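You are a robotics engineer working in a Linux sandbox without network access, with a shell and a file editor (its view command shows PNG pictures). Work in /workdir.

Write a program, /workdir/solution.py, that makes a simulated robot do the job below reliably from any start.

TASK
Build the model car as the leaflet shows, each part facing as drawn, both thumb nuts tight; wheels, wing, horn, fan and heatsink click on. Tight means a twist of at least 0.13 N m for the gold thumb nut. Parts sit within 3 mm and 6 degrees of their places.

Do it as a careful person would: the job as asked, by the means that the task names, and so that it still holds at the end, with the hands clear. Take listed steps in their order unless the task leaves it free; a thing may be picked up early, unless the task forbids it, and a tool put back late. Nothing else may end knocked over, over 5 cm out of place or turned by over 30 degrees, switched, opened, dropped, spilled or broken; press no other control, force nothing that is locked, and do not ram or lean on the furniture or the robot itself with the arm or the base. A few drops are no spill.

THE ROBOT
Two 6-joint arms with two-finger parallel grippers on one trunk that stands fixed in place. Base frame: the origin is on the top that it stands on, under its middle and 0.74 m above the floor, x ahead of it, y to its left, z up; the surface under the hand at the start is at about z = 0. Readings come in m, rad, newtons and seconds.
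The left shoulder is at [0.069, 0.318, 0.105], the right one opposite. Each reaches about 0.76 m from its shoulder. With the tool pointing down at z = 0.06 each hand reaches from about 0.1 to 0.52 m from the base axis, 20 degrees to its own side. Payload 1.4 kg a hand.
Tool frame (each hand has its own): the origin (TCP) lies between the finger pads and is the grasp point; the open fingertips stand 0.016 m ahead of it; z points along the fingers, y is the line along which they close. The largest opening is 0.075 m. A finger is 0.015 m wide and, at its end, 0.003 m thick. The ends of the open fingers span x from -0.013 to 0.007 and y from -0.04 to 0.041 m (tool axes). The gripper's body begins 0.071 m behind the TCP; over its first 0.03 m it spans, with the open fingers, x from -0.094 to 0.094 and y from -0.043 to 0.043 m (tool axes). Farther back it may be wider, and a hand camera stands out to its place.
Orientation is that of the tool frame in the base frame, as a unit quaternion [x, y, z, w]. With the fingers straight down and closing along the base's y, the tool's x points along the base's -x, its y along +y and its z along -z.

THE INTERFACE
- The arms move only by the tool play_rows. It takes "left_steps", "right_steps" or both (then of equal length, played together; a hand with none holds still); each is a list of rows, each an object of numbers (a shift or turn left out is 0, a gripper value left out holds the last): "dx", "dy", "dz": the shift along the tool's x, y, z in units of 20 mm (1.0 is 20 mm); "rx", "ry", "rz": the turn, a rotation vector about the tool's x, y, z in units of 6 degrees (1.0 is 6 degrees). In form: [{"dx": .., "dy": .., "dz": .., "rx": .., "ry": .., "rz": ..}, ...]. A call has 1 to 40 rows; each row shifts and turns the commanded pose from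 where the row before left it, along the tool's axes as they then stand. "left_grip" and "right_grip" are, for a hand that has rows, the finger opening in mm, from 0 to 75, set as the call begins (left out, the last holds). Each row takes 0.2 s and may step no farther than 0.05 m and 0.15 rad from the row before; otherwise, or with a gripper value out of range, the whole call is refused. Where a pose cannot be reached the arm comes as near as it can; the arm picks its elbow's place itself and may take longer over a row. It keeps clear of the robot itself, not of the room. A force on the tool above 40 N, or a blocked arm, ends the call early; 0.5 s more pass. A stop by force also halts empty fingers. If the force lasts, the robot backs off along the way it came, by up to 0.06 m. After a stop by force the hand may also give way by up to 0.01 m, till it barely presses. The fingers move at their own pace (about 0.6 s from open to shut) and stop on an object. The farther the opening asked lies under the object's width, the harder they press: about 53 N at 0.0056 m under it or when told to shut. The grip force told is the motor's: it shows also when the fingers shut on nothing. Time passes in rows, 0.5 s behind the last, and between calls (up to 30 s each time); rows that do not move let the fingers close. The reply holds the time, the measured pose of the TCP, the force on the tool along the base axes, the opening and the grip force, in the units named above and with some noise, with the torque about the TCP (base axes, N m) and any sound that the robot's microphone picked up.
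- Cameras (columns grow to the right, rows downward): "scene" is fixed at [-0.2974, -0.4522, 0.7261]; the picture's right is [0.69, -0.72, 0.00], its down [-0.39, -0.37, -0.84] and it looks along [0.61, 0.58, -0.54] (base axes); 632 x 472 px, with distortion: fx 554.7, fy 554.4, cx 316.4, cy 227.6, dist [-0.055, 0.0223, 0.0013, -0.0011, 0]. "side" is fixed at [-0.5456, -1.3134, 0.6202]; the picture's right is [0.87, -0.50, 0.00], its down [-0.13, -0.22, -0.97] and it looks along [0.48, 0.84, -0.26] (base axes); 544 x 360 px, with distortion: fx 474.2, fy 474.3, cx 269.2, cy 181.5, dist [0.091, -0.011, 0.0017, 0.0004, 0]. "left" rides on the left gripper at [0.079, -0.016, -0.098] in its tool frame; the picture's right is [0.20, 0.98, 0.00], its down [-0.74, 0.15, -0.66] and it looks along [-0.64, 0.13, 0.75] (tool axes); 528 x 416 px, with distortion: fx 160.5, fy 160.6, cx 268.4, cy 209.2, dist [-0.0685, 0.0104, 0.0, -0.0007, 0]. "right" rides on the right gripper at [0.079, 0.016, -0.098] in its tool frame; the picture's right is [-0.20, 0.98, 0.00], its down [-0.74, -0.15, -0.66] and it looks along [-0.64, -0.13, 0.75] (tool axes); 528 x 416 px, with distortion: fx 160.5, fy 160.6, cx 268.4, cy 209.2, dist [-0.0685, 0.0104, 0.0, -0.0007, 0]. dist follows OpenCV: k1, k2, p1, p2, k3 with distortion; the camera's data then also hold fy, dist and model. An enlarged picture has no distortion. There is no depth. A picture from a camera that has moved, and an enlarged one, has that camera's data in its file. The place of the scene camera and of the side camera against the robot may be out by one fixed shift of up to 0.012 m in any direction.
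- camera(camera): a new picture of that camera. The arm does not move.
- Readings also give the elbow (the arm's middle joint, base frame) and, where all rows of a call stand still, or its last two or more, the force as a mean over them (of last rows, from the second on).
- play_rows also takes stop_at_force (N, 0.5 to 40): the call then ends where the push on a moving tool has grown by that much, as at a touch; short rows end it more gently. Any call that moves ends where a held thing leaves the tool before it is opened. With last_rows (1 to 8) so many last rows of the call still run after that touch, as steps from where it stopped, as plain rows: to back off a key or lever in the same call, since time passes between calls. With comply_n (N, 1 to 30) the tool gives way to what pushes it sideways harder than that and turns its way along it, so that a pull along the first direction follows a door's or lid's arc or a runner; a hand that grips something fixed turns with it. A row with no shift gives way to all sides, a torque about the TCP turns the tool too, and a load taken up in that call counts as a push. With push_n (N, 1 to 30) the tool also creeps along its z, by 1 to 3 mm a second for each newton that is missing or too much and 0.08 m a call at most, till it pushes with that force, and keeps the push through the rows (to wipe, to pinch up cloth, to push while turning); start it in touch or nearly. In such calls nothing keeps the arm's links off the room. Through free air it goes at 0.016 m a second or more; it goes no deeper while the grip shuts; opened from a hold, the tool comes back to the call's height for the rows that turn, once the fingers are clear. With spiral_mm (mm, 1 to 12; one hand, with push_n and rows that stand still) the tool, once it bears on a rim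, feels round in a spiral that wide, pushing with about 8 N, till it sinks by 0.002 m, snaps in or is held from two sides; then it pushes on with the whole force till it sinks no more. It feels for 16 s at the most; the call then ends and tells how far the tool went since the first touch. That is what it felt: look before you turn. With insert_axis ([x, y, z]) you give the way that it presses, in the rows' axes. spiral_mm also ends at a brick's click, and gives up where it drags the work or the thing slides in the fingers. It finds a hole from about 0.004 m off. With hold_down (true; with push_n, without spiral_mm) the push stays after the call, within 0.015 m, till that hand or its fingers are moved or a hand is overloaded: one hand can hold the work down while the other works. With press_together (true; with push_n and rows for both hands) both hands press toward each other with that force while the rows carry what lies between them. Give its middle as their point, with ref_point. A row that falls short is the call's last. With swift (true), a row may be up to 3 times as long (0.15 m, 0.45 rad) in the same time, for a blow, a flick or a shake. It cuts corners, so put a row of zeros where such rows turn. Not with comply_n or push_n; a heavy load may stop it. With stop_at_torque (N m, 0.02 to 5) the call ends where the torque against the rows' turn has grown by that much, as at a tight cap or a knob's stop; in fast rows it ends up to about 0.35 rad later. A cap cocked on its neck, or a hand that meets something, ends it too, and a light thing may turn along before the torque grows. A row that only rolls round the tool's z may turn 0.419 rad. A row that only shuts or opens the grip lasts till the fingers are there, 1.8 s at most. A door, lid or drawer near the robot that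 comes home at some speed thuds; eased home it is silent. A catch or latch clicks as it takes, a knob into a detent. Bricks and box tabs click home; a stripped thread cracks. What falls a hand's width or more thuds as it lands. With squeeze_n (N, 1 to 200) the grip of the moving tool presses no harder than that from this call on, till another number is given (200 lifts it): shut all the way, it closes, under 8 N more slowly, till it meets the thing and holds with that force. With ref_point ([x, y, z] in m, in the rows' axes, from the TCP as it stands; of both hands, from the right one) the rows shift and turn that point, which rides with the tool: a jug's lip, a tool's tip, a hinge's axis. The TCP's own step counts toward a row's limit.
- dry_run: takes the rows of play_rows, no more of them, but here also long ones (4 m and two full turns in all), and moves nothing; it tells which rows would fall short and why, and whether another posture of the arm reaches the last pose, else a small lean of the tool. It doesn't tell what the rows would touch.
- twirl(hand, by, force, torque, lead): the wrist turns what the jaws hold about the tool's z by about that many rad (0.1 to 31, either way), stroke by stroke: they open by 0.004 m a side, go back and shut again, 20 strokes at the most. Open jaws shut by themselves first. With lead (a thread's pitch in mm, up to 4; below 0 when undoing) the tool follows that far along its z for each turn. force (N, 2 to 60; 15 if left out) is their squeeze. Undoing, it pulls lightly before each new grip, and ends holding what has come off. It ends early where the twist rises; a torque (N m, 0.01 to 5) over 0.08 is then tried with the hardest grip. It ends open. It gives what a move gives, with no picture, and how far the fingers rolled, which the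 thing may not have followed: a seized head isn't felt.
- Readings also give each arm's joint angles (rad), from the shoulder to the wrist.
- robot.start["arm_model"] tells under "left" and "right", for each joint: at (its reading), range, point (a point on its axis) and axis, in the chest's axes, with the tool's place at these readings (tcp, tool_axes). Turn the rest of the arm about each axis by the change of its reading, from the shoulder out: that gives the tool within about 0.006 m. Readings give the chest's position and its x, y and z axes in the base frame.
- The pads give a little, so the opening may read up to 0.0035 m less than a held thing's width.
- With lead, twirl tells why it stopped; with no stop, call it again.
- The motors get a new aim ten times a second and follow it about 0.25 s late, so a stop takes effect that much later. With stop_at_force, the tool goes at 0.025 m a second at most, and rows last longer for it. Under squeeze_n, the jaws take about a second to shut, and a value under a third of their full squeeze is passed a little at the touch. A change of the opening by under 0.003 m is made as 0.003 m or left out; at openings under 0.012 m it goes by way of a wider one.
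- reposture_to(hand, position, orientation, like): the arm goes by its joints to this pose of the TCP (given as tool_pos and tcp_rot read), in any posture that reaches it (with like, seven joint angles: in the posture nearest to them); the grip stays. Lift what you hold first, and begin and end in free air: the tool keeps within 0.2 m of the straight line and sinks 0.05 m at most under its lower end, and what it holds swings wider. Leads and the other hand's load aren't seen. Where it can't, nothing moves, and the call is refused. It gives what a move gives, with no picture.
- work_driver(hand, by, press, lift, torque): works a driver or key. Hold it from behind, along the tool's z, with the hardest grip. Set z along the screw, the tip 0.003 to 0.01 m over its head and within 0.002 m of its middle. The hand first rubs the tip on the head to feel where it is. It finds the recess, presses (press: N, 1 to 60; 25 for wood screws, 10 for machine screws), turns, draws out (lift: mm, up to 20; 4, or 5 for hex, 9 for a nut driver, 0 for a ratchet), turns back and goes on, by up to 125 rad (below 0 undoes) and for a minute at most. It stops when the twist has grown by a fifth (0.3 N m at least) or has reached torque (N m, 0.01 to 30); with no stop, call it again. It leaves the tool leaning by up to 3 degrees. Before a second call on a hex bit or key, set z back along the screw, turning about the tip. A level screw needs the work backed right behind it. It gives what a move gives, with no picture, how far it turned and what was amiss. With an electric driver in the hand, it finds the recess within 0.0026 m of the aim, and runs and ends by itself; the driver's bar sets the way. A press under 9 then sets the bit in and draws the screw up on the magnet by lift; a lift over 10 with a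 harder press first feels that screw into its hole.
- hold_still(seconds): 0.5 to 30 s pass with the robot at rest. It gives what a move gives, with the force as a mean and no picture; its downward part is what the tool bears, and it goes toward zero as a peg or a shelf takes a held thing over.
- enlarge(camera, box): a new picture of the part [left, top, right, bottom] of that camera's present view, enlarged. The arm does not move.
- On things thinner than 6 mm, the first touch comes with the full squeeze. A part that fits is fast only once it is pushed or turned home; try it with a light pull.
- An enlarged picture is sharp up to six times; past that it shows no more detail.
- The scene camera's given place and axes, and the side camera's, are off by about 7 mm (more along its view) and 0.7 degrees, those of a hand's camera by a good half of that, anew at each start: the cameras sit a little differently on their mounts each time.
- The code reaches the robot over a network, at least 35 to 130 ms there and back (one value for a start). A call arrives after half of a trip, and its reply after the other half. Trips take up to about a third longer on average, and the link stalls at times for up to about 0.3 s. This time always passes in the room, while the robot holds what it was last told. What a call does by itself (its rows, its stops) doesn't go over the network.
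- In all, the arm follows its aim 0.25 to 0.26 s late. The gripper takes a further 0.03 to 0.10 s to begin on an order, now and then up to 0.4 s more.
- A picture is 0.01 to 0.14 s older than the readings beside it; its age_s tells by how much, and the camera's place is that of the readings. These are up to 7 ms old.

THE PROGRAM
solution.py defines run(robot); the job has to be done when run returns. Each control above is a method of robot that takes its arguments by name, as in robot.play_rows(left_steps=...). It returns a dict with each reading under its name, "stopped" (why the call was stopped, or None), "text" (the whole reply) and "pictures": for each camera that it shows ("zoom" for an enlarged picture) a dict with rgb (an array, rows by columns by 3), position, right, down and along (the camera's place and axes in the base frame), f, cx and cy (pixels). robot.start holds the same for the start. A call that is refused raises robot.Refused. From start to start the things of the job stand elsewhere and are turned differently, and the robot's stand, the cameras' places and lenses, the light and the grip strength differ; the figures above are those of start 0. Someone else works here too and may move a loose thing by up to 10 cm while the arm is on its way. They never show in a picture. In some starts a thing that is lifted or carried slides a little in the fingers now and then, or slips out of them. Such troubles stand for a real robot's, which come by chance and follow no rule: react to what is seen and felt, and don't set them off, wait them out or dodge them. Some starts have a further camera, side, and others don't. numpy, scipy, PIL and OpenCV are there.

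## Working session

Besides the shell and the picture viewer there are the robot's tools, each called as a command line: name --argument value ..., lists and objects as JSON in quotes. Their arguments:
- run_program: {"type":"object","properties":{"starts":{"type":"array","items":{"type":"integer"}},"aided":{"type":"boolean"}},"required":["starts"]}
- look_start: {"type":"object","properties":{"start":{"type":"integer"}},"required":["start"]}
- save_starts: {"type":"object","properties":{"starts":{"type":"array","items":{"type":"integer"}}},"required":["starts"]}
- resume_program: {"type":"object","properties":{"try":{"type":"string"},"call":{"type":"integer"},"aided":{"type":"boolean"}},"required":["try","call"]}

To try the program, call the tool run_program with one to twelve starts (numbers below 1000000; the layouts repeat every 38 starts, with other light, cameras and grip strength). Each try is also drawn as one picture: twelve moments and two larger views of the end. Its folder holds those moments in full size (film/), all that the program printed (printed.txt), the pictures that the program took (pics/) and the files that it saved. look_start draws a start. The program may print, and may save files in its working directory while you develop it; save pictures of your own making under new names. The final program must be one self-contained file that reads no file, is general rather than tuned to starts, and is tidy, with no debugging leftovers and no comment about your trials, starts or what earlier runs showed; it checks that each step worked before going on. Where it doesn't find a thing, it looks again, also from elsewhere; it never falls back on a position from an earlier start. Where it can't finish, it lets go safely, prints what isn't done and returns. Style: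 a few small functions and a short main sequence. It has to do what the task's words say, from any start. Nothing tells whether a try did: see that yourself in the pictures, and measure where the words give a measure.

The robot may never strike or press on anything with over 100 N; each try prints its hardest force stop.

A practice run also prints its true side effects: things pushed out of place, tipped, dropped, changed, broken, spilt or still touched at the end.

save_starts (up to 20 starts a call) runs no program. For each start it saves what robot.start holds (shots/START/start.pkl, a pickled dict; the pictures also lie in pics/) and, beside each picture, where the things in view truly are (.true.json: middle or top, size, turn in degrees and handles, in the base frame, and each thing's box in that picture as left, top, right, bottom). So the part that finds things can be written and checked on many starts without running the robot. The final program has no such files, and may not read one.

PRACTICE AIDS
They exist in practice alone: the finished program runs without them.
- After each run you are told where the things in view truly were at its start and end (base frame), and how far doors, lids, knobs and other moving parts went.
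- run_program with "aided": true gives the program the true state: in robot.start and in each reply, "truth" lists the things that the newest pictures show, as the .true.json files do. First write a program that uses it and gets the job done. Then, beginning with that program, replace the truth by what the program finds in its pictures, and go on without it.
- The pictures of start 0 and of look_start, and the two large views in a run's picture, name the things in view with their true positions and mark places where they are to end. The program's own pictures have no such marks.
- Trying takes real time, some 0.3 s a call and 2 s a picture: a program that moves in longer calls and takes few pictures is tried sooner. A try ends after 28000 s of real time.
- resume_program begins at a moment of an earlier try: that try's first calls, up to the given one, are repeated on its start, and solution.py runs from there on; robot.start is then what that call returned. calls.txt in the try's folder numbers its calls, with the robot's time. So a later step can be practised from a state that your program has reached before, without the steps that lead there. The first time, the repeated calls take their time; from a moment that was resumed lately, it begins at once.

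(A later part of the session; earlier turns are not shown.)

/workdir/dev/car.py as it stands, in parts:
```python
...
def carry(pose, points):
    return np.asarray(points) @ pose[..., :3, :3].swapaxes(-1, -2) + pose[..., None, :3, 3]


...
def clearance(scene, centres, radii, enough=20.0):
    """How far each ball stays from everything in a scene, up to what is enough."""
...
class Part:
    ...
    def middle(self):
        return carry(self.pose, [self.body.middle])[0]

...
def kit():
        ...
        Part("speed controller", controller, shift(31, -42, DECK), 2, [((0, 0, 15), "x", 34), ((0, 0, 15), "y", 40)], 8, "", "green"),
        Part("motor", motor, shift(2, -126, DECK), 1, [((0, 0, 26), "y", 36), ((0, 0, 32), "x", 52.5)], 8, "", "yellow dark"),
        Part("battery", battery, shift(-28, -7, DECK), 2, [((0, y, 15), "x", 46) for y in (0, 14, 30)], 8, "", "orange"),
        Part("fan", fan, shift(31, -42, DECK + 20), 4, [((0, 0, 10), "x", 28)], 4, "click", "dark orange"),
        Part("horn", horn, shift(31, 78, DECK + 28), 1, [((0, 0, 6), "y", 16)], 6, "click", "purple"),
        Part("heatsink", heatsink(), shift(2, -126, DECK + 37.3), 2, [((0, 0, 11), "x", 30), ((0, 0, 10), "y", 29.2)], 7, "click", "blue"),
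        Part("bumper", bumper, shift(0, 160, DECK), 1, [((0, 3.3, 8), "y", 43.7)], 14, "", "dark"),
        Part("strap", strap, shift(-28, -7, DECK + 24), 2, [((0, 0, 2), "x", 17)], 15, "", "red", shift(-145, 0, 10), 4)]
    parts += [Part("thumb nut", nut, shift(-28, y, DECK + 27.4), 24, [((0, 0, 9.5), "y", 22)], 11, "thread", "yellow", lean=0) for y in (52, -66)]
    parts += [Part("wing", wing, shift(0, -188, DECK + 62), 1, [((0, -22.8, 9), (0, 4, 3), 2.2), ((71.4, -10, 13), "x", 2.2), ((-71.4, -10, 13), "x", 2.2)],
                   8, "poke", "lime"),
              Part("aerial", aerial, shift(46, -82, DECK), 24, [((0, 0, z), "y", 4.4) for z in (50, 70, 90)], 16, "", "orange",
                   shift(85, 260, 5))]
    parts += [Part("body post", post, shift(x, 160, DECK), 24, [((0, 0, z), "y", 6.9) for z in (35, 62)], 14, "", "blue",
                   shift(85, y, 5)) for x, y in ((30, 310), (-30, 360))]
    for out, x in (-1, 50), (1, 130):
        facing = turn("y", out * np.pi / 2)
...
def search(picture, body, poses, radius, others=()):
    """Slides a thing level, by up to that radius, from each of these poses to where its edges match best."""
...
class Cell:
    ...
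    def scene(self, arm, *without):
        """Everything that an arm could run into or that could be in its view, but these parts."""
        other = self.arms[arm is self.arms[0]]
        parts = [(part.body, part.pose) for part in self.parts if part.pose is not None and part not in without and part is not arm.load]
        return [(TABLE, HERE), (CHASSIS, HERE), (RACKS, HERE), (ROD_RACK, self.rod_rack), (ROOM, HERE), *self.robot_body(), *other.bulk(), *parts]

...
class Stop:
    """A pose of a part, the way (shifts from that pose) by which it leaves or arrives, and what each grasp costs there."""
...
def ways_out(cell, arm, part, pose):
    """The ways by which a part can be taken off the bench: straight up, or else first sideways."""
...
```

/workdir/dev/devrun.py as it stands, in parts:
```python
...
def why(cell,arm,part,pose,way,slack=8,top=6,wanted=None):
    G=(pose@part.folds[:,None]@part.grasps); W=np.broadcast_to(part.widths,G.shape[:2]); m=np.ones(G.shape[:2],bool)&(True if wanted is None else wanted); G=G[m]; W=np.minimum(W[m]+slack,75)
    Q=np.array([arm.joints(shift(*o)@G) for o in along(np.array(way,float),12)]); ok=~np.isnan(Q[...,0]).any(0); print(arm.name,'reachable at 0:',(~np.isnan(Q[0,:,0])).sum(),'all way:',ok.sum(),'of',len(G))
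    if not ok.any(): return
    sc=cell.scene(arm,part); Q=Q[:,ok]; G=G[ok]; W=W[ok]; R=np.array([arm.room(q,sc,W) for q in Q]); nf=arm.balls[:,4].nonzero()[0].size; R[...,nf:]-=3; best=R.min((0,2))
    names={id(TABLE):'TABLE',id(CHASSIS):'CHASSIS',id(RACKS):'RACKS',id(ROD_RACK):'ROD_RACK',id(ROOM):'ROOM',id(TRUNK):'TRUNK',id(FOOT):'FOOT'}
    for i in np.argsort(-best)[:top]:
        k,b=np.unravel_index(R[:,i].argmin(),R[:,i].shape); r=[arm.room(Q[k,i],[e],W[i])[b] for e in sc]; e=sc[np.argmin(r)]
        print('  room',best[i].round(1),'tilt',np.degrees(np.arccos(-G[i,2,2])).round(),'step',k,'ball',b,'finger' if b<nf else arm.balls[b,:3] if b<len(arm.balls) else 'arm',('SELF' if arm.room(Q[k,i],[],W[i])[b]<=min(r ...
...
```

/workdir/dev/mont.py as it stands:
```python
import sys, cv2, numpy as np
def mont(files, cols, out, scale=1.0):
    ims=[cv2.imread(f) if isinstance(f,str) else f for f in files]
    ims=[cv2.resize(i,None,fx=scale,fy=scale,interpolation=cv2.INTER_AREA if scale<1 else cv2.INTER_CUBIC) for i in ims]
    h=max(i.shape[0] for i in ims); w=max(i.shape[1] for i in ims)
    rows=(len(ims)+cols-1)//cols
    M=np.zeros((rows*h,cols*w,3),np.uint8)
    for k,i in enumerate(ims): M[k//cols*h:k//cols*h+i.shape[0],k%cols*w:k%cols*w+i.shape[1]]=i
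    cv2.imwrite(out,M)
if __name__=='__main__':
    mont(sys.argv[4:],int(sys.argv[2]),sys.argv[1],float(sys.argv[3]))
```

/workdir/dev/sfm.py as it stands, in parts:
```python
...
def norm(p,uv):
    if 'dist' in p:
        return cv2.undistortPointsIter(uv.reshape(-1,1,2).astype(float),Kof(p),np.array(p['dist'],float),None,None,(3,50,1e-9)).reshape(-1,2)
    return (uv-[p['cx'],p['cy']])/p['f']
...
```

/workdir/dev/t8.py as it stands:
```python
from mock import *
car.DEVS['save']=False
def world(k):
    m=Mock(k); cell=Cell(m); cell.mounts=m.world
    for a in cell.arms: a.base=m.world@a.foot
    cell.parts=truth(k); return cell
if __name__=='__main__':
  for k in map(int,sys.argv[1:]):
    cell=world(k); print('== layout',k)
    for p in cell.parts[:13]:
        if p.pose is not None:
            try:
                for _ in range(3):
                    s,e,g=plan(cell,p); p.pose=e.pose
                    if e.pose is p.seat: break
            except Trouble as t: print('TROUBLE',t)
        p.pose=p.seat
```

```bash
cd /workdir; for s in 6 11; do grep "INSPECT\|pushed\|sight" runs/036_start$s/log.txt | tail -4 | sed 's/  */ /g'; done; X="look \|in hand\|slid" dev/lg 036_start3 | sed -n '/plan horn/,$p' | head -3;  X="slid" N=400 dev/lg 036_start3 | sed -n '/plan horn/,$p' | head -32; ls runs/036_start3/*horn*.jpg | head -20 | xargs -n1 basename | tr '\n' ' '; ls runs/036_start{6,11}/*seated*.jpg
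```

```text
[170 t204 c22] sight left 0.45 tcp off [ 0.06 -0.05 0.16 0.02 0.03 -0.01]
[170 t204 c22] pushed [ 0.24 -0.35 0.94 0.83 0.13 0.45]
[174 t209 c23] sight left 0.46 tcp off [-0.33 0.26 0.46 -0.02 0.02 0.01]
[174 t209 c23] INSPECT receiver 0.56 [ 1.44 -4. 6.01 -2.22 0.99 1.31]
[198 t235 c36] sight left 0.42 tcp off [ 0.57 -0.31 0.29 0.06 0.07 -0.06]
[198 t235 c37] pushed [-0.92 0.29 1.96 0.07 0.21 -0.05]
[202 t240 c37] sight left 0.44 tcp off [ 0.26 0.27 0.69 -0. 0.08 -0.06]
[202 t240 c38] INSPECT receiver 0.47 [ 1.09 -4.33 8.04 -3.26 2.63 0.7 ]
[363] plan horn left total 13.25 [-132.38 -115.42] way [0. 0. 40.] width 16 tilt 24.0 awk 1.91 2.83 2.83
[368] look horn [0.59 0.59 0.56] [-1.42 1.52 -0.5 -0.25 0.83 -0.66] at [153.47 387.92 -0.5 1.02 0.6 -152.75]
[370] look horn [0.61 0.61 0.56] [0.66 0.17 0.11 -0.29 0.06 0.09] at [152.96 387.47 -0.4 1.01 1.01 -152.66]
[374] gripped 14.8 of 16 opening 40 near [0. 0. 14.29] [0.63 -0.3 0.77]
[376] in hand 0.68 [-1.86 0.37 2.21 -0.51 -0.7 -0.31]
[380] pressed 3 {} moved [-0.09 0.14 -7.49] F [1.3, -4.0, 2.0]
[383] plan horn right total 6.47 seat way [0. 0. 40.] width 16 tilt 12.0 awk 1.7 2.27 2.49
[390] look horn [0.54 0.55 0.51] [3.87 1.21 -1.1 -0.07 0.09 0.54] at [-131.21 -111.57 -1.1 -0.11 0.04 64.98]
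[392] look horn [0.57 0.57 0.54] [-0.28 -0.08 -0.27 -0.02 -0.1 0.02] at [-131.26 -111.85 -1.37 -0.07 -0.06 65.01]
[396] gripped 14.8 of 16 opening 40 near [0. 0. 14.29] [-1.76 -0.44 -0.51]
[398] in hand 0.56 [0.35 -0.31 0.11 0.77 -2.39 0.42]
[401] in hand 0.63 [0.05 0.03 -0.27 -0.16 0.48 0.46]
[406] in hand 0.55 [0.04 -0.15 -0.24 -0.11 0.17 0.11]
[414] aligned [-0.16 -0.12 8.16 -0.02 0.1 0.07]
[416] entering [-0.08 0.03 5.35 0.02 0.05 0. ]
[418] pressed 5 {} moved [-0.42 -0.37 -0.72] F [2.6, 2.4, 4.2]
[419] in hand 0.65 [-0.01 -0.17 -0.03 0.08 0.1 0.42]
[419] pushed [1.05 0.36 -0.52 0.59 -0.53 -0.5 ]
[420] pressed 12 {} moved [-0.27 -0.25 -1.29] F [1.9, 1.2, 8.4]
[421] pressed 17 {} moved [0.28 0.23 0. ] F [2.0, 2.1, 11.0]
[422] pressed 22 {} moved [-0.31 -0.08 -1.1 ] F [1.2, 1.1, 15.9]
[423] pressed 26 {} moved [-0.15 0.03 -1.29] F [-0.1, -0.4, 20.6]
[424] pressed 30 {} moved [-0.17 -0.24 -0.52] F [-1.1, -1.1, 22.9]
[425] pressed 30 {} moved [0.19 -0.03 -0.46] F [-3.3, -3.2, 24.6]
[429] INSPECT horn 0.74 [1.91 0.65 -0.21 1.62 -1.07 1.6 ]
[430] touch right [31. 78. 72.1] 15.0
[436] pressed 5 {} moved [-0.28 -0.49 -3.11] F [0.6, 2.7, 2.7]
[437] pressed 12 {} moved [0.54 -0.34 -1.69] F [0.3, 3.1, 6.1]
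[438] pressed 17 {} moved [-0.06 1.07 -1.63] F [-0.2, 6.1, 12.9]
[439] pressed 22 {} moved [-0.52 0.39 -1.32] F [-2.2, 3.9, 14.7]
[440] pressed 26 {} moved [0.03 0.39 -0.63] F [-5.0, 1.4, 16.0]
[441] pressed 30 {} moved [7.1 7.75 -27.83] F [-1.8, 3.1, 13.6]
v029_purple_horn_0.71.jpg v083_look_horn.jpg v084_look_horn.jpg v085_hand_horn.jpg v086_look_horn.jpg v087_look_horn.jpg v088_hand_horn.jpg v089_hand_horn.jpg v090_hand_horn.jpg v091_hand_horn.jpg v092_seated_horn.jpg v093_seated_horn.jpg v095_seated_horn.jpg v098_purple_horn_0.00.jpg v113_purple_horn_0.17.jpg v120_purple_horn_0.20.jpg v122_purple_horn_0.00.jpg v132_purple_horn_0.14.jpg v137_purple_horn_0.24.jpg v154_purple_horn_0.24.jpg runs/036_start11/v084_seated_servo.jpg
runs/036_start11/v093_seated_receiver.jpg
runs/036_start6/v050_seated_servo.jpg
runs/036_start6/v057_seated_receiver.jpg
```

```bash
cd /workdir; python3 dev/mont.py /tmp/a.png 3 0.85 runs/036_start3/v09[0-35]_*horn.jpg runs/036_start6/v05[5-7]_*.jpg runs/036_start11/v093*.jpg
```

```text
(no output)
```

View /tmp/a.png

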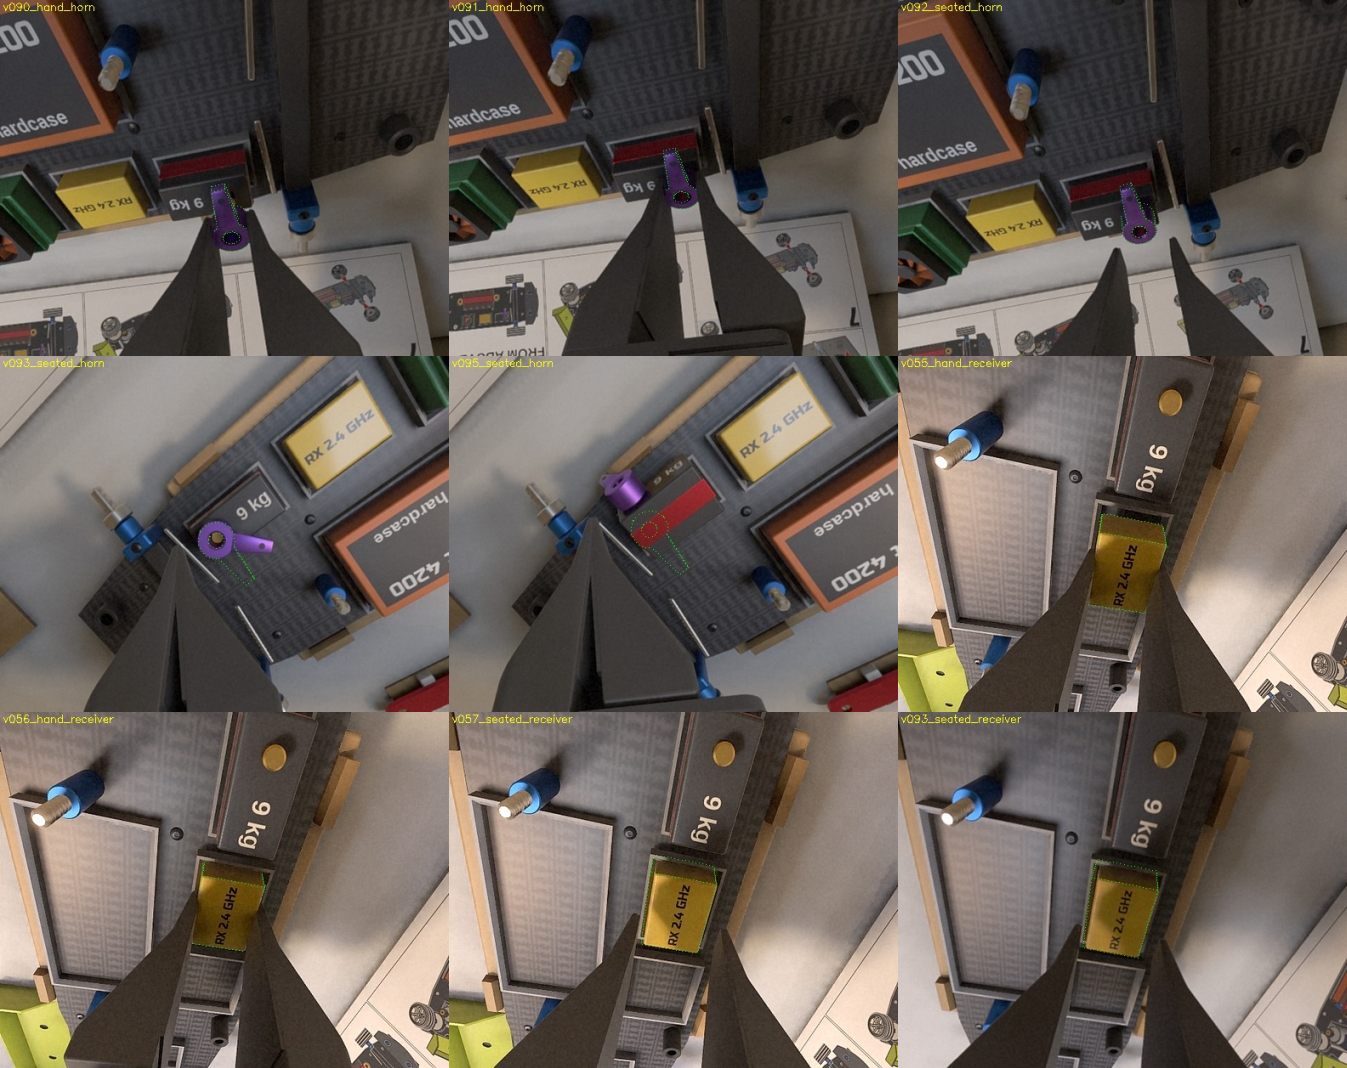

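```bash
cd /workdir; for r in 031_start0 036_start3; do echo $r; grep "pressed\|heard\|plan fan\|plan horn\|plan heatsink\|pushed\|INSPECT" runs/$r/log.txt | sed -n '/plan fan/,/plan bumper/p' | sed 's/  */ /g; s/\[[0-9]* t[0-9]* c[0-9]*\]//; s/{}//; s/moved//' | cut -c1-120| head -34 | grep -v "pressed 3 "; done; grep "grasp_force\|grip" runs/036_start3/printed.txt | head -3
```

```text
031_start0
 plan fan left total 5.52 seat way [ 0. 0. 40.] width 28 tilt 24.0 awk 1.91 0.98 2.63
 pressed 5   [ 0.75 -0.28 -0.17] F [1.6, -1.5, 6.4]
 pushed [ 0.51 1.38 1.61 1.08 -0.41 -0.05]
 pressed 12   [-0.19 -0.03 -0.75] F [-0.3, -0.4, 8.5]
 pressed 17   [ 0.12 0.3 -1.32] F [-1.7, 0.8, 14.0]
 NOTE left None ['heard: snap'] F [-2.9, 0.2, 18.9]
 pressed 22   [-0.97 0.12 -1.95] F [-2.9, 0.2, 18.9]
 INSPECT fan 0.43 [ 0.39 0.58 1.07 -3.77 -0.35 -0.11]
 plan horn left total 11.21 [-244.15 -294.85] way [ 0. 0. 40.] width 16 tilt 0.0 awk 1.63 1.85 2.25
 plan horn left total 5.35 seat way [ 0. 0. 40.] width 16 tilt 0.0 awk 1.63 1.85 1.87
 pressed 5   [ 0.37 0.04 -4.08] F [6.4, -0.2, 2.8]
 pushed [ 0.62 0.67 -1.04 0.36 -0.48 0.08]
 pressed 12   [ 0.11 0.01 -1.12] F [3.0, 0.2, 8.5]
 pressed 17   [ 0. 0.1 -1.14] F [4.2, -0.9, 15.2]
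 NOTE left None ['heard: snap'] F [3.5, 0.1, 16.6]
 pressed 22   [-0.11 0.02 -1.62] F [3.5, 0.1, 16.6]
 INSPECT horn 0.66 [ 0.82 0.32 -1.15 1.61 -1.19 -0.32]
 plan heatsink right total 4.2 seat way [ 0. 0. 40.] width 29.2 tilt 36.0 awk 2.25 1.05 0.9
 plan heatsink right total 7.7 [-126.94 -193.68] way [ 0. 0. 40.] width 30.0 tilt 12.0 awk 1.7 0.79 0.79
 plan heatsink left total 3.07 seat way [ 0. 0. 40.] width 29.2 tilt 0.0 awk 0.53 1.41 1.12
 plan heatsink right total 4.2 seat way [ 0. 0. 40.] width 29.2 tilt 36.0 awk 2.25 1.05 0.9
 pressed 5   [ 0.44 0.09 -0.52] F [1.6, 2.8, 5.6]
 pushed [-0.27 0.42 2.67 0.5 -0.18 0.03]
 pressed 12   [-0.79 0.06 -0.53] F [3.7, 7.2, 7.6]
 pressed 17   [ 1.25 -1.08 -1.64] F [-0.4, 1.8, 11.2]
 NOTE right None ['heard: snap'] F [-1.9, -0.3, 12.6]
 pressed 22   [-0.77 -0.66 -1.77] F [-1.9, -0.3, 12.6]
 INSPECT heatsink 0.7 [-0.37 -0.92 1.69 -0.04 -4.49 -3.04]
 pressed 5   [-0.52 0.27 -8.18] F [0.2, 0.3, 0.6]
 pushed [-0.1 0.92 4.79 0.18 -0.33 0.15]
 INSPECT bumper 0.61 [-0.4 0.88 -0.11 -0.86 -0.66 0.21]
 pressed 5   [-0.83 0.42 -8.7 ] F [2.0, -1.0, 2.8]
036_start3
 plan fan left total 6.46 seat way [ 0. 0. 40.] width 28 tilt 36.0 awk 2.25 1.05 3.16
 pressed 5   [ 0.5 -0.55 -0.22] F [3.1, -2.1, 4.1]
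 pushed [-1.38 2.13 0.28 0.41 0.66 -0.01]
 pressed 12   [-0.44 -0.76 -0.35] F [3.6, -1.7, 8.1]
 pressed 17   [-2.3 -1.24 -1.36] F [3.3, -0.3, 10.7]
 NOTE left None ['heard: snap'] F [1.4, 0.1, 13.8]
 pressed 22   [-0.48 0.87 -1.29] F [1.4, 0.1, 13.8]
 plan horn left total 13.25 [-132.38 -115.42] way [ 0. 0. 40.] width 16 tilt 24.0 awk 1.91 2.83 2.83
 plan horn right total 6.47 seat way [ 0. 0. 40.] width 16 tilt 12.0 awk 1.7 2.27 2.49
 pressed 5   [-0.42 -0.37 -0.72] F [2.6, 2.4, 4.2]
 pushed [ 1.05 0.36 -0.52 0.59 -0.53 -0.5 ]
 pressed 12   [-0.27 -0.25 -1.29] F [1.9, 1.2, 8.4]
 pressed 17   [0.28 0.23 0. ] F [2.0, 2.1, 11.0]
 pressed 22   [-0.31 -0.08 -1.1 ] F [1.2, 1.1, 15.9]
 pressed 26   [-0.15 0.03 -1.29] F [-0.1, -0.4, 20.6]
 pressed 30   [-0.17 -0.24 -0.52] F [-1.1, -1.1, 22.9]
 pressed 30   [ 0.19 -0.03 -0.46] F [-3.3, -3.2, 24.6]
 INSPECT horn 0.74 [ 1.91 0.65 -0.21 1.62 -1.07 1.6 ]
 pressed 5   [-0.28 -0.49 -3.11] F [0.6, 2.7, 2.7]
 pressed 12   [ 0.54 -0.34 -1.69] F [0.3, 3.1, 6.1]
 pressed 17   [-0.06 1.07 -1.63] F [-0.2, 6.1, 12.9]
 pressed 22   [-0.52 0.39 -1.32] F [-2.2, 3.9, 14.7]
 pressed 26   [ 0.03 0.39 -0.63] F [-5.0, 1.4, 16.0]
 pressed 30   [ 7.1 7.75 -27.83] F [-1.8, 3.1, 13.6]
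 INSPECT horn 0.33 [-1.08 1.38 -1.78 5.94 1.14 1.76]
 pressed 5   [ 0.86 0.35 -1.35] F [1.4, 4.4, 5.4]
 pressed 12   [-0.22 -0.81 -1.08] F [-0.4, 2.5, 6.3]
 pressed 17   [-0.2 0.5 -1.81] F [-0.4, 5.5, 11.1]
 pressed 22   [-0.29 -0.02 -0.81] F [-4.5, 1.7, 13.5]
 pressed 26   [ 1.17 0.34 -0.75] F [-5.5, 1.2, 16.5]
 pressed 30   [ 16.39 10.43 -27.34] F [3.1, 5.0, 11.1]
 INSPECT horn 0.1 [ 0.07 1.14 -3.69 6.7 3.01 1.93]
```

```bash
cd /workdir/dev; export OMP_NUM_THREADS=1; cat > t10.py <<'E'
from t8 import *
car.log=lambda *a:None
import re
names={id(TABLE):'TABLE',id(CHASSIS):'CHASSIS',id(RACKS):'RACKS',id(ROD_RACK):'ROD_RACK',id(ROOM):'ROOM',id(TRUNK):'TRUNK',id(FOOT):'FOOT'}
def hard():
    k=None
    for l in open('/tmp/t8.txt'):
        if l.startswith('== layout'): k=int(l.split()[2])
        if l.startswith('TROUBLE'): yield k,re.search('takes the (.*) to',l)[1]
def setup(k,name,nth=0):
    cell=world(k); p=[q for q in cell.parts if q.name==name][nth]
    for q in cell.parts[:cell.parts.index(p)]: q.pose=q.seat
    return cell,p
if __name__=='__main__':
  for k,name in hard():
   for nth in range(1+(name=='thumb nut')):
    cell,p=setup(k,name,nth)
    if p.pose is None: continue
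    a=cell.arms[0]; skin=carry(p.pose,p.skin); sc=cell.scene(a,p)[1:]
    near=sorted((round(clearance([e],skin,0,40.).min()),names.get(id(e[0]),getattr(e[0],'name','limb'))) for e in sc)[:2]
    ways=ways_out(cell,a,p,p.pose); c=[min([Stop(cell,a,p,p.pose,w,8).costs.min() for w in ways] or [-1]) for a in cell.arms]
    if nth+(name=='thumb nut') and min(c)<50: continue
    print(k,name[:8],p.middle[:2].round(),'feet',[round(norm(p.middle[:2]-a.base[:2,3])) for a in cell.arms],*[f'{n[:7]}:{d}' for d,n in near if d<40],'ways',len(ways),round(norm(ways[0][1][:2])) if ways else '',np.round(c,1))
E
python3 t10.py
```

```text
1 bumper [165. 388.] feet [509, 872] ROD_RAC:27 ways 1 0 [inf inf]
2 heatsink [113. -65.] feet [555, 516] ROOM:22 CHASSIS:27 ways 1 0 [inf inf]
2 bumper [169. 373.] feet [509, 862] ROD_RAC:23 ways 1 0 [inf inf]
4 speed co [247. 250.] feet [605, 971] ROOM:25 ways 1 0 [inf inf]
4 fan [ 36. 470.] feet [542, 1065] ROOM:22 ways 1 0 [inf inf]
4 heatsink [ -45. -120.] feet [342, 500] CHASSIS:14 motor:18 ways 7 30 [inf inf]
5 battery [ -54. -180.] feet [314, 528] CHASSIS:6 motor:25 ways 7 40 [inf inf]
7 receiver [-27. 167.] feet [320, 582] CHASSIS:14 ways 9 40 [inf inf]
7 horn [-77. -43.] feet [402, 383] CHASSIS:2 battery:28 ways 1 0 [inf inf]
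8 bumper [-76. 456.] feet [593, 1164] ROOM:32 ways 1 0 [inf inf]
8 wing [  58. -164.] feet [397, 645] CHASSIS:3 RACKS:21 ways 1 60 [inf inf]
9 receiver [115. 448.] feet [617, 1120] ways 1 0 [inf inf]
9 bumper [187. 292.] feet [584, 1014] ROOM:25 ways 1 0 [inf inf]
10 receiver [193. 400.] feet [745, 1245] ROOM:12 ways 1 0 [inf inf]
10 speed co [ 46. 447.] feet [689, 1236] ROOM:39 ways 1 0 [inf inf]
10 thumb nu [149. 299.] feet [643, 1135] ROD_RAC:23 ways 1 0 [inf inf]
12 battery [  52. -164.] feet [294, 588] CHASSIS:6 motor:18 ways 2 50 [inf inf]
13 horn [ -88. -127.] feet [283, 514] CHASSIS:25 ways 1 0 [inf inf]
14 heatsink [ 309. -322.] feet [942, 646] ROOM:29 ways 1 0 [inf inf]
15 motor [ 220. -263.] feet [766, 554] ROOM:16 RACKS:37 ways 1 0 [inf inf]
17 servo [195. 418.] feet [659, 1128] ROOM:18 ways 1 0 [inf inf]
18 thumb nu [ -32. -174.] feet [535, 336] CHASSIS:16 motor:31 ways 9 30 [inf inf]
19 thumb nu [ 22. 153.] feet [414, 520] CHASSIS:16 bumper:19 ways 9 50 [inf inf]
22 bumper [165. 368.] feet [635, 1114] ROD_RAC:27 ROOM:27 ways 1 0 [inf inf]
23 speed co [206. 308.] feet [537, 833] ROOM:29 ways 1 0 [inf inf]
24 horn [ 72. 104.] feet [435, 592] CHASSIS:7 servo:37 ways 9 20 [inf inf]
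24 heatsink [ 208. -245.] feet [745, 545] ROOM:17 RACKS:25 ways 1 0 [inf inf]
25 fan [165. 465.] feet [633, 1111] ROOM:29 ways 1 0 [inf inf]
25 bumper [-58. 151.] feet [284, 733] CHASSIS:9 ways 8 30 [inf inf]
26 speed co [ 94. 441.] feet [572, 1119] ROD_RAC:35 ways 1 0 [inf inf]
27 bumper [-34. 425.] feet [517, 1083] ROD_RAC:36 ways 1 0 [inf inf]
29 speed co [  8. 169.] feet [352, 776] CHASSIS:6 ways 9 40 [inf inf]
29 bumper [126. 457.] feet [598, 1087] ROOM:24 ways 1 0 [inf inf]
30 heatsink [  62. -153.] feet [654, 400] CHASSIS:14 motor:32 ways 9 30 [inf inf]
30 thumb nu [ -52. -125.] feet [568, 297] CHASSIS:16 motor:30 ways 9 20 [inf inf]
31 receiver [196. 382.] feet [526, 807] ROOM:23 ways 1 0 [inf inf]
31 bumper [-68. 185.] feet [321, 491] CHASSIS:16 ways 1 0 [inf inf]
31 thumb nu [ -26. -140.] feet [594, 317] CHASSIS:16 motor:19 ways 9 50 [inf inf]
33 heatsink [ -23. -137.] feet [524, 294] CHASSIS:14 motor:16 ways 9 60 [inf inf]
34 horn [-11. 128.] feet [324, 731] CHASSIS:19 ways 9 50 [inf inf]
35 thumb nu [-37. 116.] feet [298, 620] CHASSIS:16 bumper:24 ways 8 40 [inf inf]
36 servo [ 74. 449.] feet [442, 877] ways 1 0 [inf inf]
36 heatsink [ -32. -169.] feet [531, 339] CHASSIS:14 motor:22 ways 9 50 [inf inf]
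```

```bash
cd /workdir; export OMP_NUM_THREADS=1; sed -n '/^class Solid/,/^def prism/p;/^class Body/,$p' dev/src/10_geometry.py; sed -n '/^def fit(/,/^def search/p' dev/src/40_vision.py
```

```text
class Solid:
    """A convex body between two polygons; a round one shows no edges along its side."""

    def __init__(self, foot, top, paint, round_=False, fillet=0.0):
        self.corners, self.paint, self.round, self.fillet = np.r_[foot, top], paint, round_, fillet
        n, i = len(foot), np.arange(len(foot))
        j, middle = (i + 1) % n, self.corners.mean(0)
        caps = [np.cross(ring[1] - ring[0], ring[2] - ring[1]) for ring in (foot, top)]
        normals = unit(np.r_[np.cross(foot[j] - foot, top - foot), caps])
        anchors = np.r_[foot, foot[:1], top[:1]]
        self.normals = normals * np.sign(((anchors - middle) * normals).sum(1))[:, None]
        self.levels = (self.normals * anchors).sum(1)
        self.ends = self.corners[np.c_[np.r_[i, i + n, i], np.r_[j, j + n, i + n]]]
        self.sides = np.c_[np.r_[i, i, i], np.r_[0 * i + n, 0 * i + n + 1, (i - 1) % n]]
        self.smooth = np.repeat([False, False, round_], n)

    def at(self, pose):
        return Solid(*np.split(carry(pose, self.corners), 2), self.paint, self.round, self.fillet)


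def prism(outline, z0, z1, paint, top=None, round_=False):
class Body:
    """Solids that move as one."""

    def __init__(self, solids):
        self.solids, self.corners = solids, np.concatenate([solid.corners for solid in solids])
        self.lows, self.highs = (np.array([end(solid.corners, 0) for solid in solids]) for end in (np.min, np.max))
        self.low, self.high = self.lows.min(0), self.highs.max(0)
        self.middle, self.radius = (self.low + self.high) / 2, norm(self.high - self.low) / 2

    def skin(self, spacing):
        """Points along all edges, about that far apart."""
        ends = np.concatenate([solid.ends for solid in self.solids])
        points = np.concatenate([np.linspace(a, b, 2 + int(norm(b - a) / spacing)) for a, b in ends])
        points = points[np.argsort(-norm(points - self.middle, axis=1), kind="stable")]
        return points[np.unique(np.round(points / spacing), axis=0, return_index=True)[1]]


def cast(scene, eye, rays):
    """First hit of each ray in a scene of (body, pose): how far along it, the paint and the normal."""
    reach, paints = np.full(len(rays), np.inf), np.full(len(rays), "any", "U8")
    normals, lengths = np.zeros((len(rays), 3)), norm(rays, axis=1)
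    for body, pose in scene:
        start, ways = (eye - pose[:3, 3]) @ pose[:3, :3], rays @ pose[:3, :3]
        middles, sizes = (body.lows + body.highs) / 2 - start, ((body.highs - body.lows) ** 2).sum(1) / 4
        passing = np.maximum(middles @ ways.T / lengths, 0) ** 2 >= ((middles ** 2).sum(1) - sizes)[:, None]
        for k in np.flatnonzero(passing.any(1)):
            solid, near = body.solids[k], np.flatnonzero(passing[k])
            slope = ways[near] @ solid.normals.T
            cuts = (solid.levels - solid.normals @ start) / np.where(slope == 0, 1e-12, slope)
            entries = np.where(slope < 0, cuts, -np.inf)
            entry = entries.max(1)
            hit = (entry > 0) & (entry < np.minimum(np.where(slope < 0, np.inf, cuts).min(1), reach[near]))
            reach[near[hit]], paints[near[hit]] = entry[hit], solid.paint
            normals[near[hit]] = solid.normals[entries[hit].argmax(1)] @ pose[:3, :3].T
    return reach, paints, normals


def clearance(scene, centres, radii, enough=20.0):
    """How far each ball stays from everything in a scene, up to what is enough."""
    points, radii = centres.reshape(-1, 3), np.broadcast_to(radii, centres.shape[:-1]).ravel()
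    room = np.full(len(points), enough)
    for body, pose in scene:
        local = (points - pose[:3, 3]) @ pose[:3, :3]
        near = np.flatnonzero(outside(local, body.low, body.high) < room + radii)
        local = local[near]
        for solid, low, high in zip(body.solids, body.lows, body.highs) if len(near) else ():
            bound = outside(local, low, high) - radii[near]
            close = np.flatnonzero(bound < room[near])
            if len(close):
                beyond = (local[close] @ solid.normals.T - solid.levels).max(1) - radii[near[close]]
                room[near[close]] = np.minimum(room[near[close]], np.where(beyond < -radii[near[close]], beyond, np.maximum(beyond, bound[close])))
    return room.reshape(centres.shape[:-1])


def outside(points, low, high):
    excess = points - np.clip(points, low, high)
    return np.sqrt(np.einsum("ij,ij->i", excess, excess))


def fit(picture, body, pose, prior, others=(), pitches=(2, 1), spacing=4.0):
    """Moves a thing till its edges match the picture. Gives its pose, what the picture tells about each
    small motion in its own frame, and the share of edges that were found."""
    guess, trust, told, share = pose, inv(prior), np.zeros((6, 6)), 0.0
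    probes = np.diag([0.1] * 3 + [0.001] * 3)
    for pitch in pitches:
        outline = Outline(picture, body, pose, others, spacing * max(1, pitch / 2))
        if len(outline.local) < 12:
            return guess, np.zeros((6, 6)), 0.0
        places, weights = outline.peaks(pitch)
        slopes = (outline.offsets(pose @ motion(probes)) / probes.diagonal()[:, None]).T
        noise = max(1, outline.counts.sum() / 25) * (0.5 * pitch) ** 2
        for width in pitch * np.array([4, 3, 3, 2, 2, 1.5, 1.5, 1, 1, 0.8, 0.8]):
            misses = places - outline.offsets(pose)[:, None]
            votes = weights * np.exp(-0.5 * (misses / width) ** 2)
            votes *= outline.counts[:, None] / (votes.sum(1, keepdims=True) + 0.15)
            told = slopes.T @ (slopes * votes.sum(1, keepdims=True)) / noise
            pull = slopes.T @ (votes * misses).sum(1) / noise - trust @ step_of(inv(guess) @ pose)
            pose = pose @ motion(np.linalg.solve(told + trust, pull))
        share = np.average((weights * (np.abs(misses) < 1.2 * pitch)).max(1), weights=outline.counts)
    return pose, told, share


def search(picture, body, poses, radius, others=()):
```

```bash
cd /workdir && ls dev dev/src && wc -l dev/src/* && ls runs | tail -8
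```

```text
dev:
__pycache__
bench.pkl
build.py
cal.py
cal_005_start0.pkl
cal_005_start11.pkl
cal_005_start25.pkl
cal_005_start4.pkl
cal_009_start0.pkl
calib.pkl
calib_data.py
calib_test.py
car.py
chassis.pkl
chassis2.pkl
chassis3.pkl
devrun.py
dry.pkl
ed.py
fit2.py
fit3.py
fit4.py
fit5.py
fit6.py
fit_bench.py
fit_chassis.py
fit_finger.py
fit_parts.py
full
grid.py
layouts.json
lg
lib0.py
metric.py
mock.py
mont.py
mv
ortho.py
plot.py
res
sag.py
sfm.py
shapefit.py
show.py
sm
src
starts.py
stiff.py
t1.py
t10.py
t11.py
t2.py
t3.py
t4.py
t5.py
t6.py
t7.py
t8.py
t9.py
trc.py
x1.py
x2.py

dev/src:
10_geometry.py
20_kinematics.py
30_models.py
40_vision.py
45_dev.py
50_arm.py
60_cell.py
70_survey.py
80_plan.py
90_handle.py
  201 dev/src/10_geometry.py
   32 dev/src/20_kinematics.py
  143 dev/src/30_models.py
  174 dev/src/40_vision.py
   23 dev/src/45_dev.py
  274 dev/src/50_arm.py
  180 dev/src/60_cell.py
  108 dev/src/70_survey.py
  104 dev/src/80_plan.py
  415 dev/src/90_handle.py
 1654 total
032_start0
033_start0
034_start0
035_start0
036_start11
036_start16
036_start3
036_start6
```

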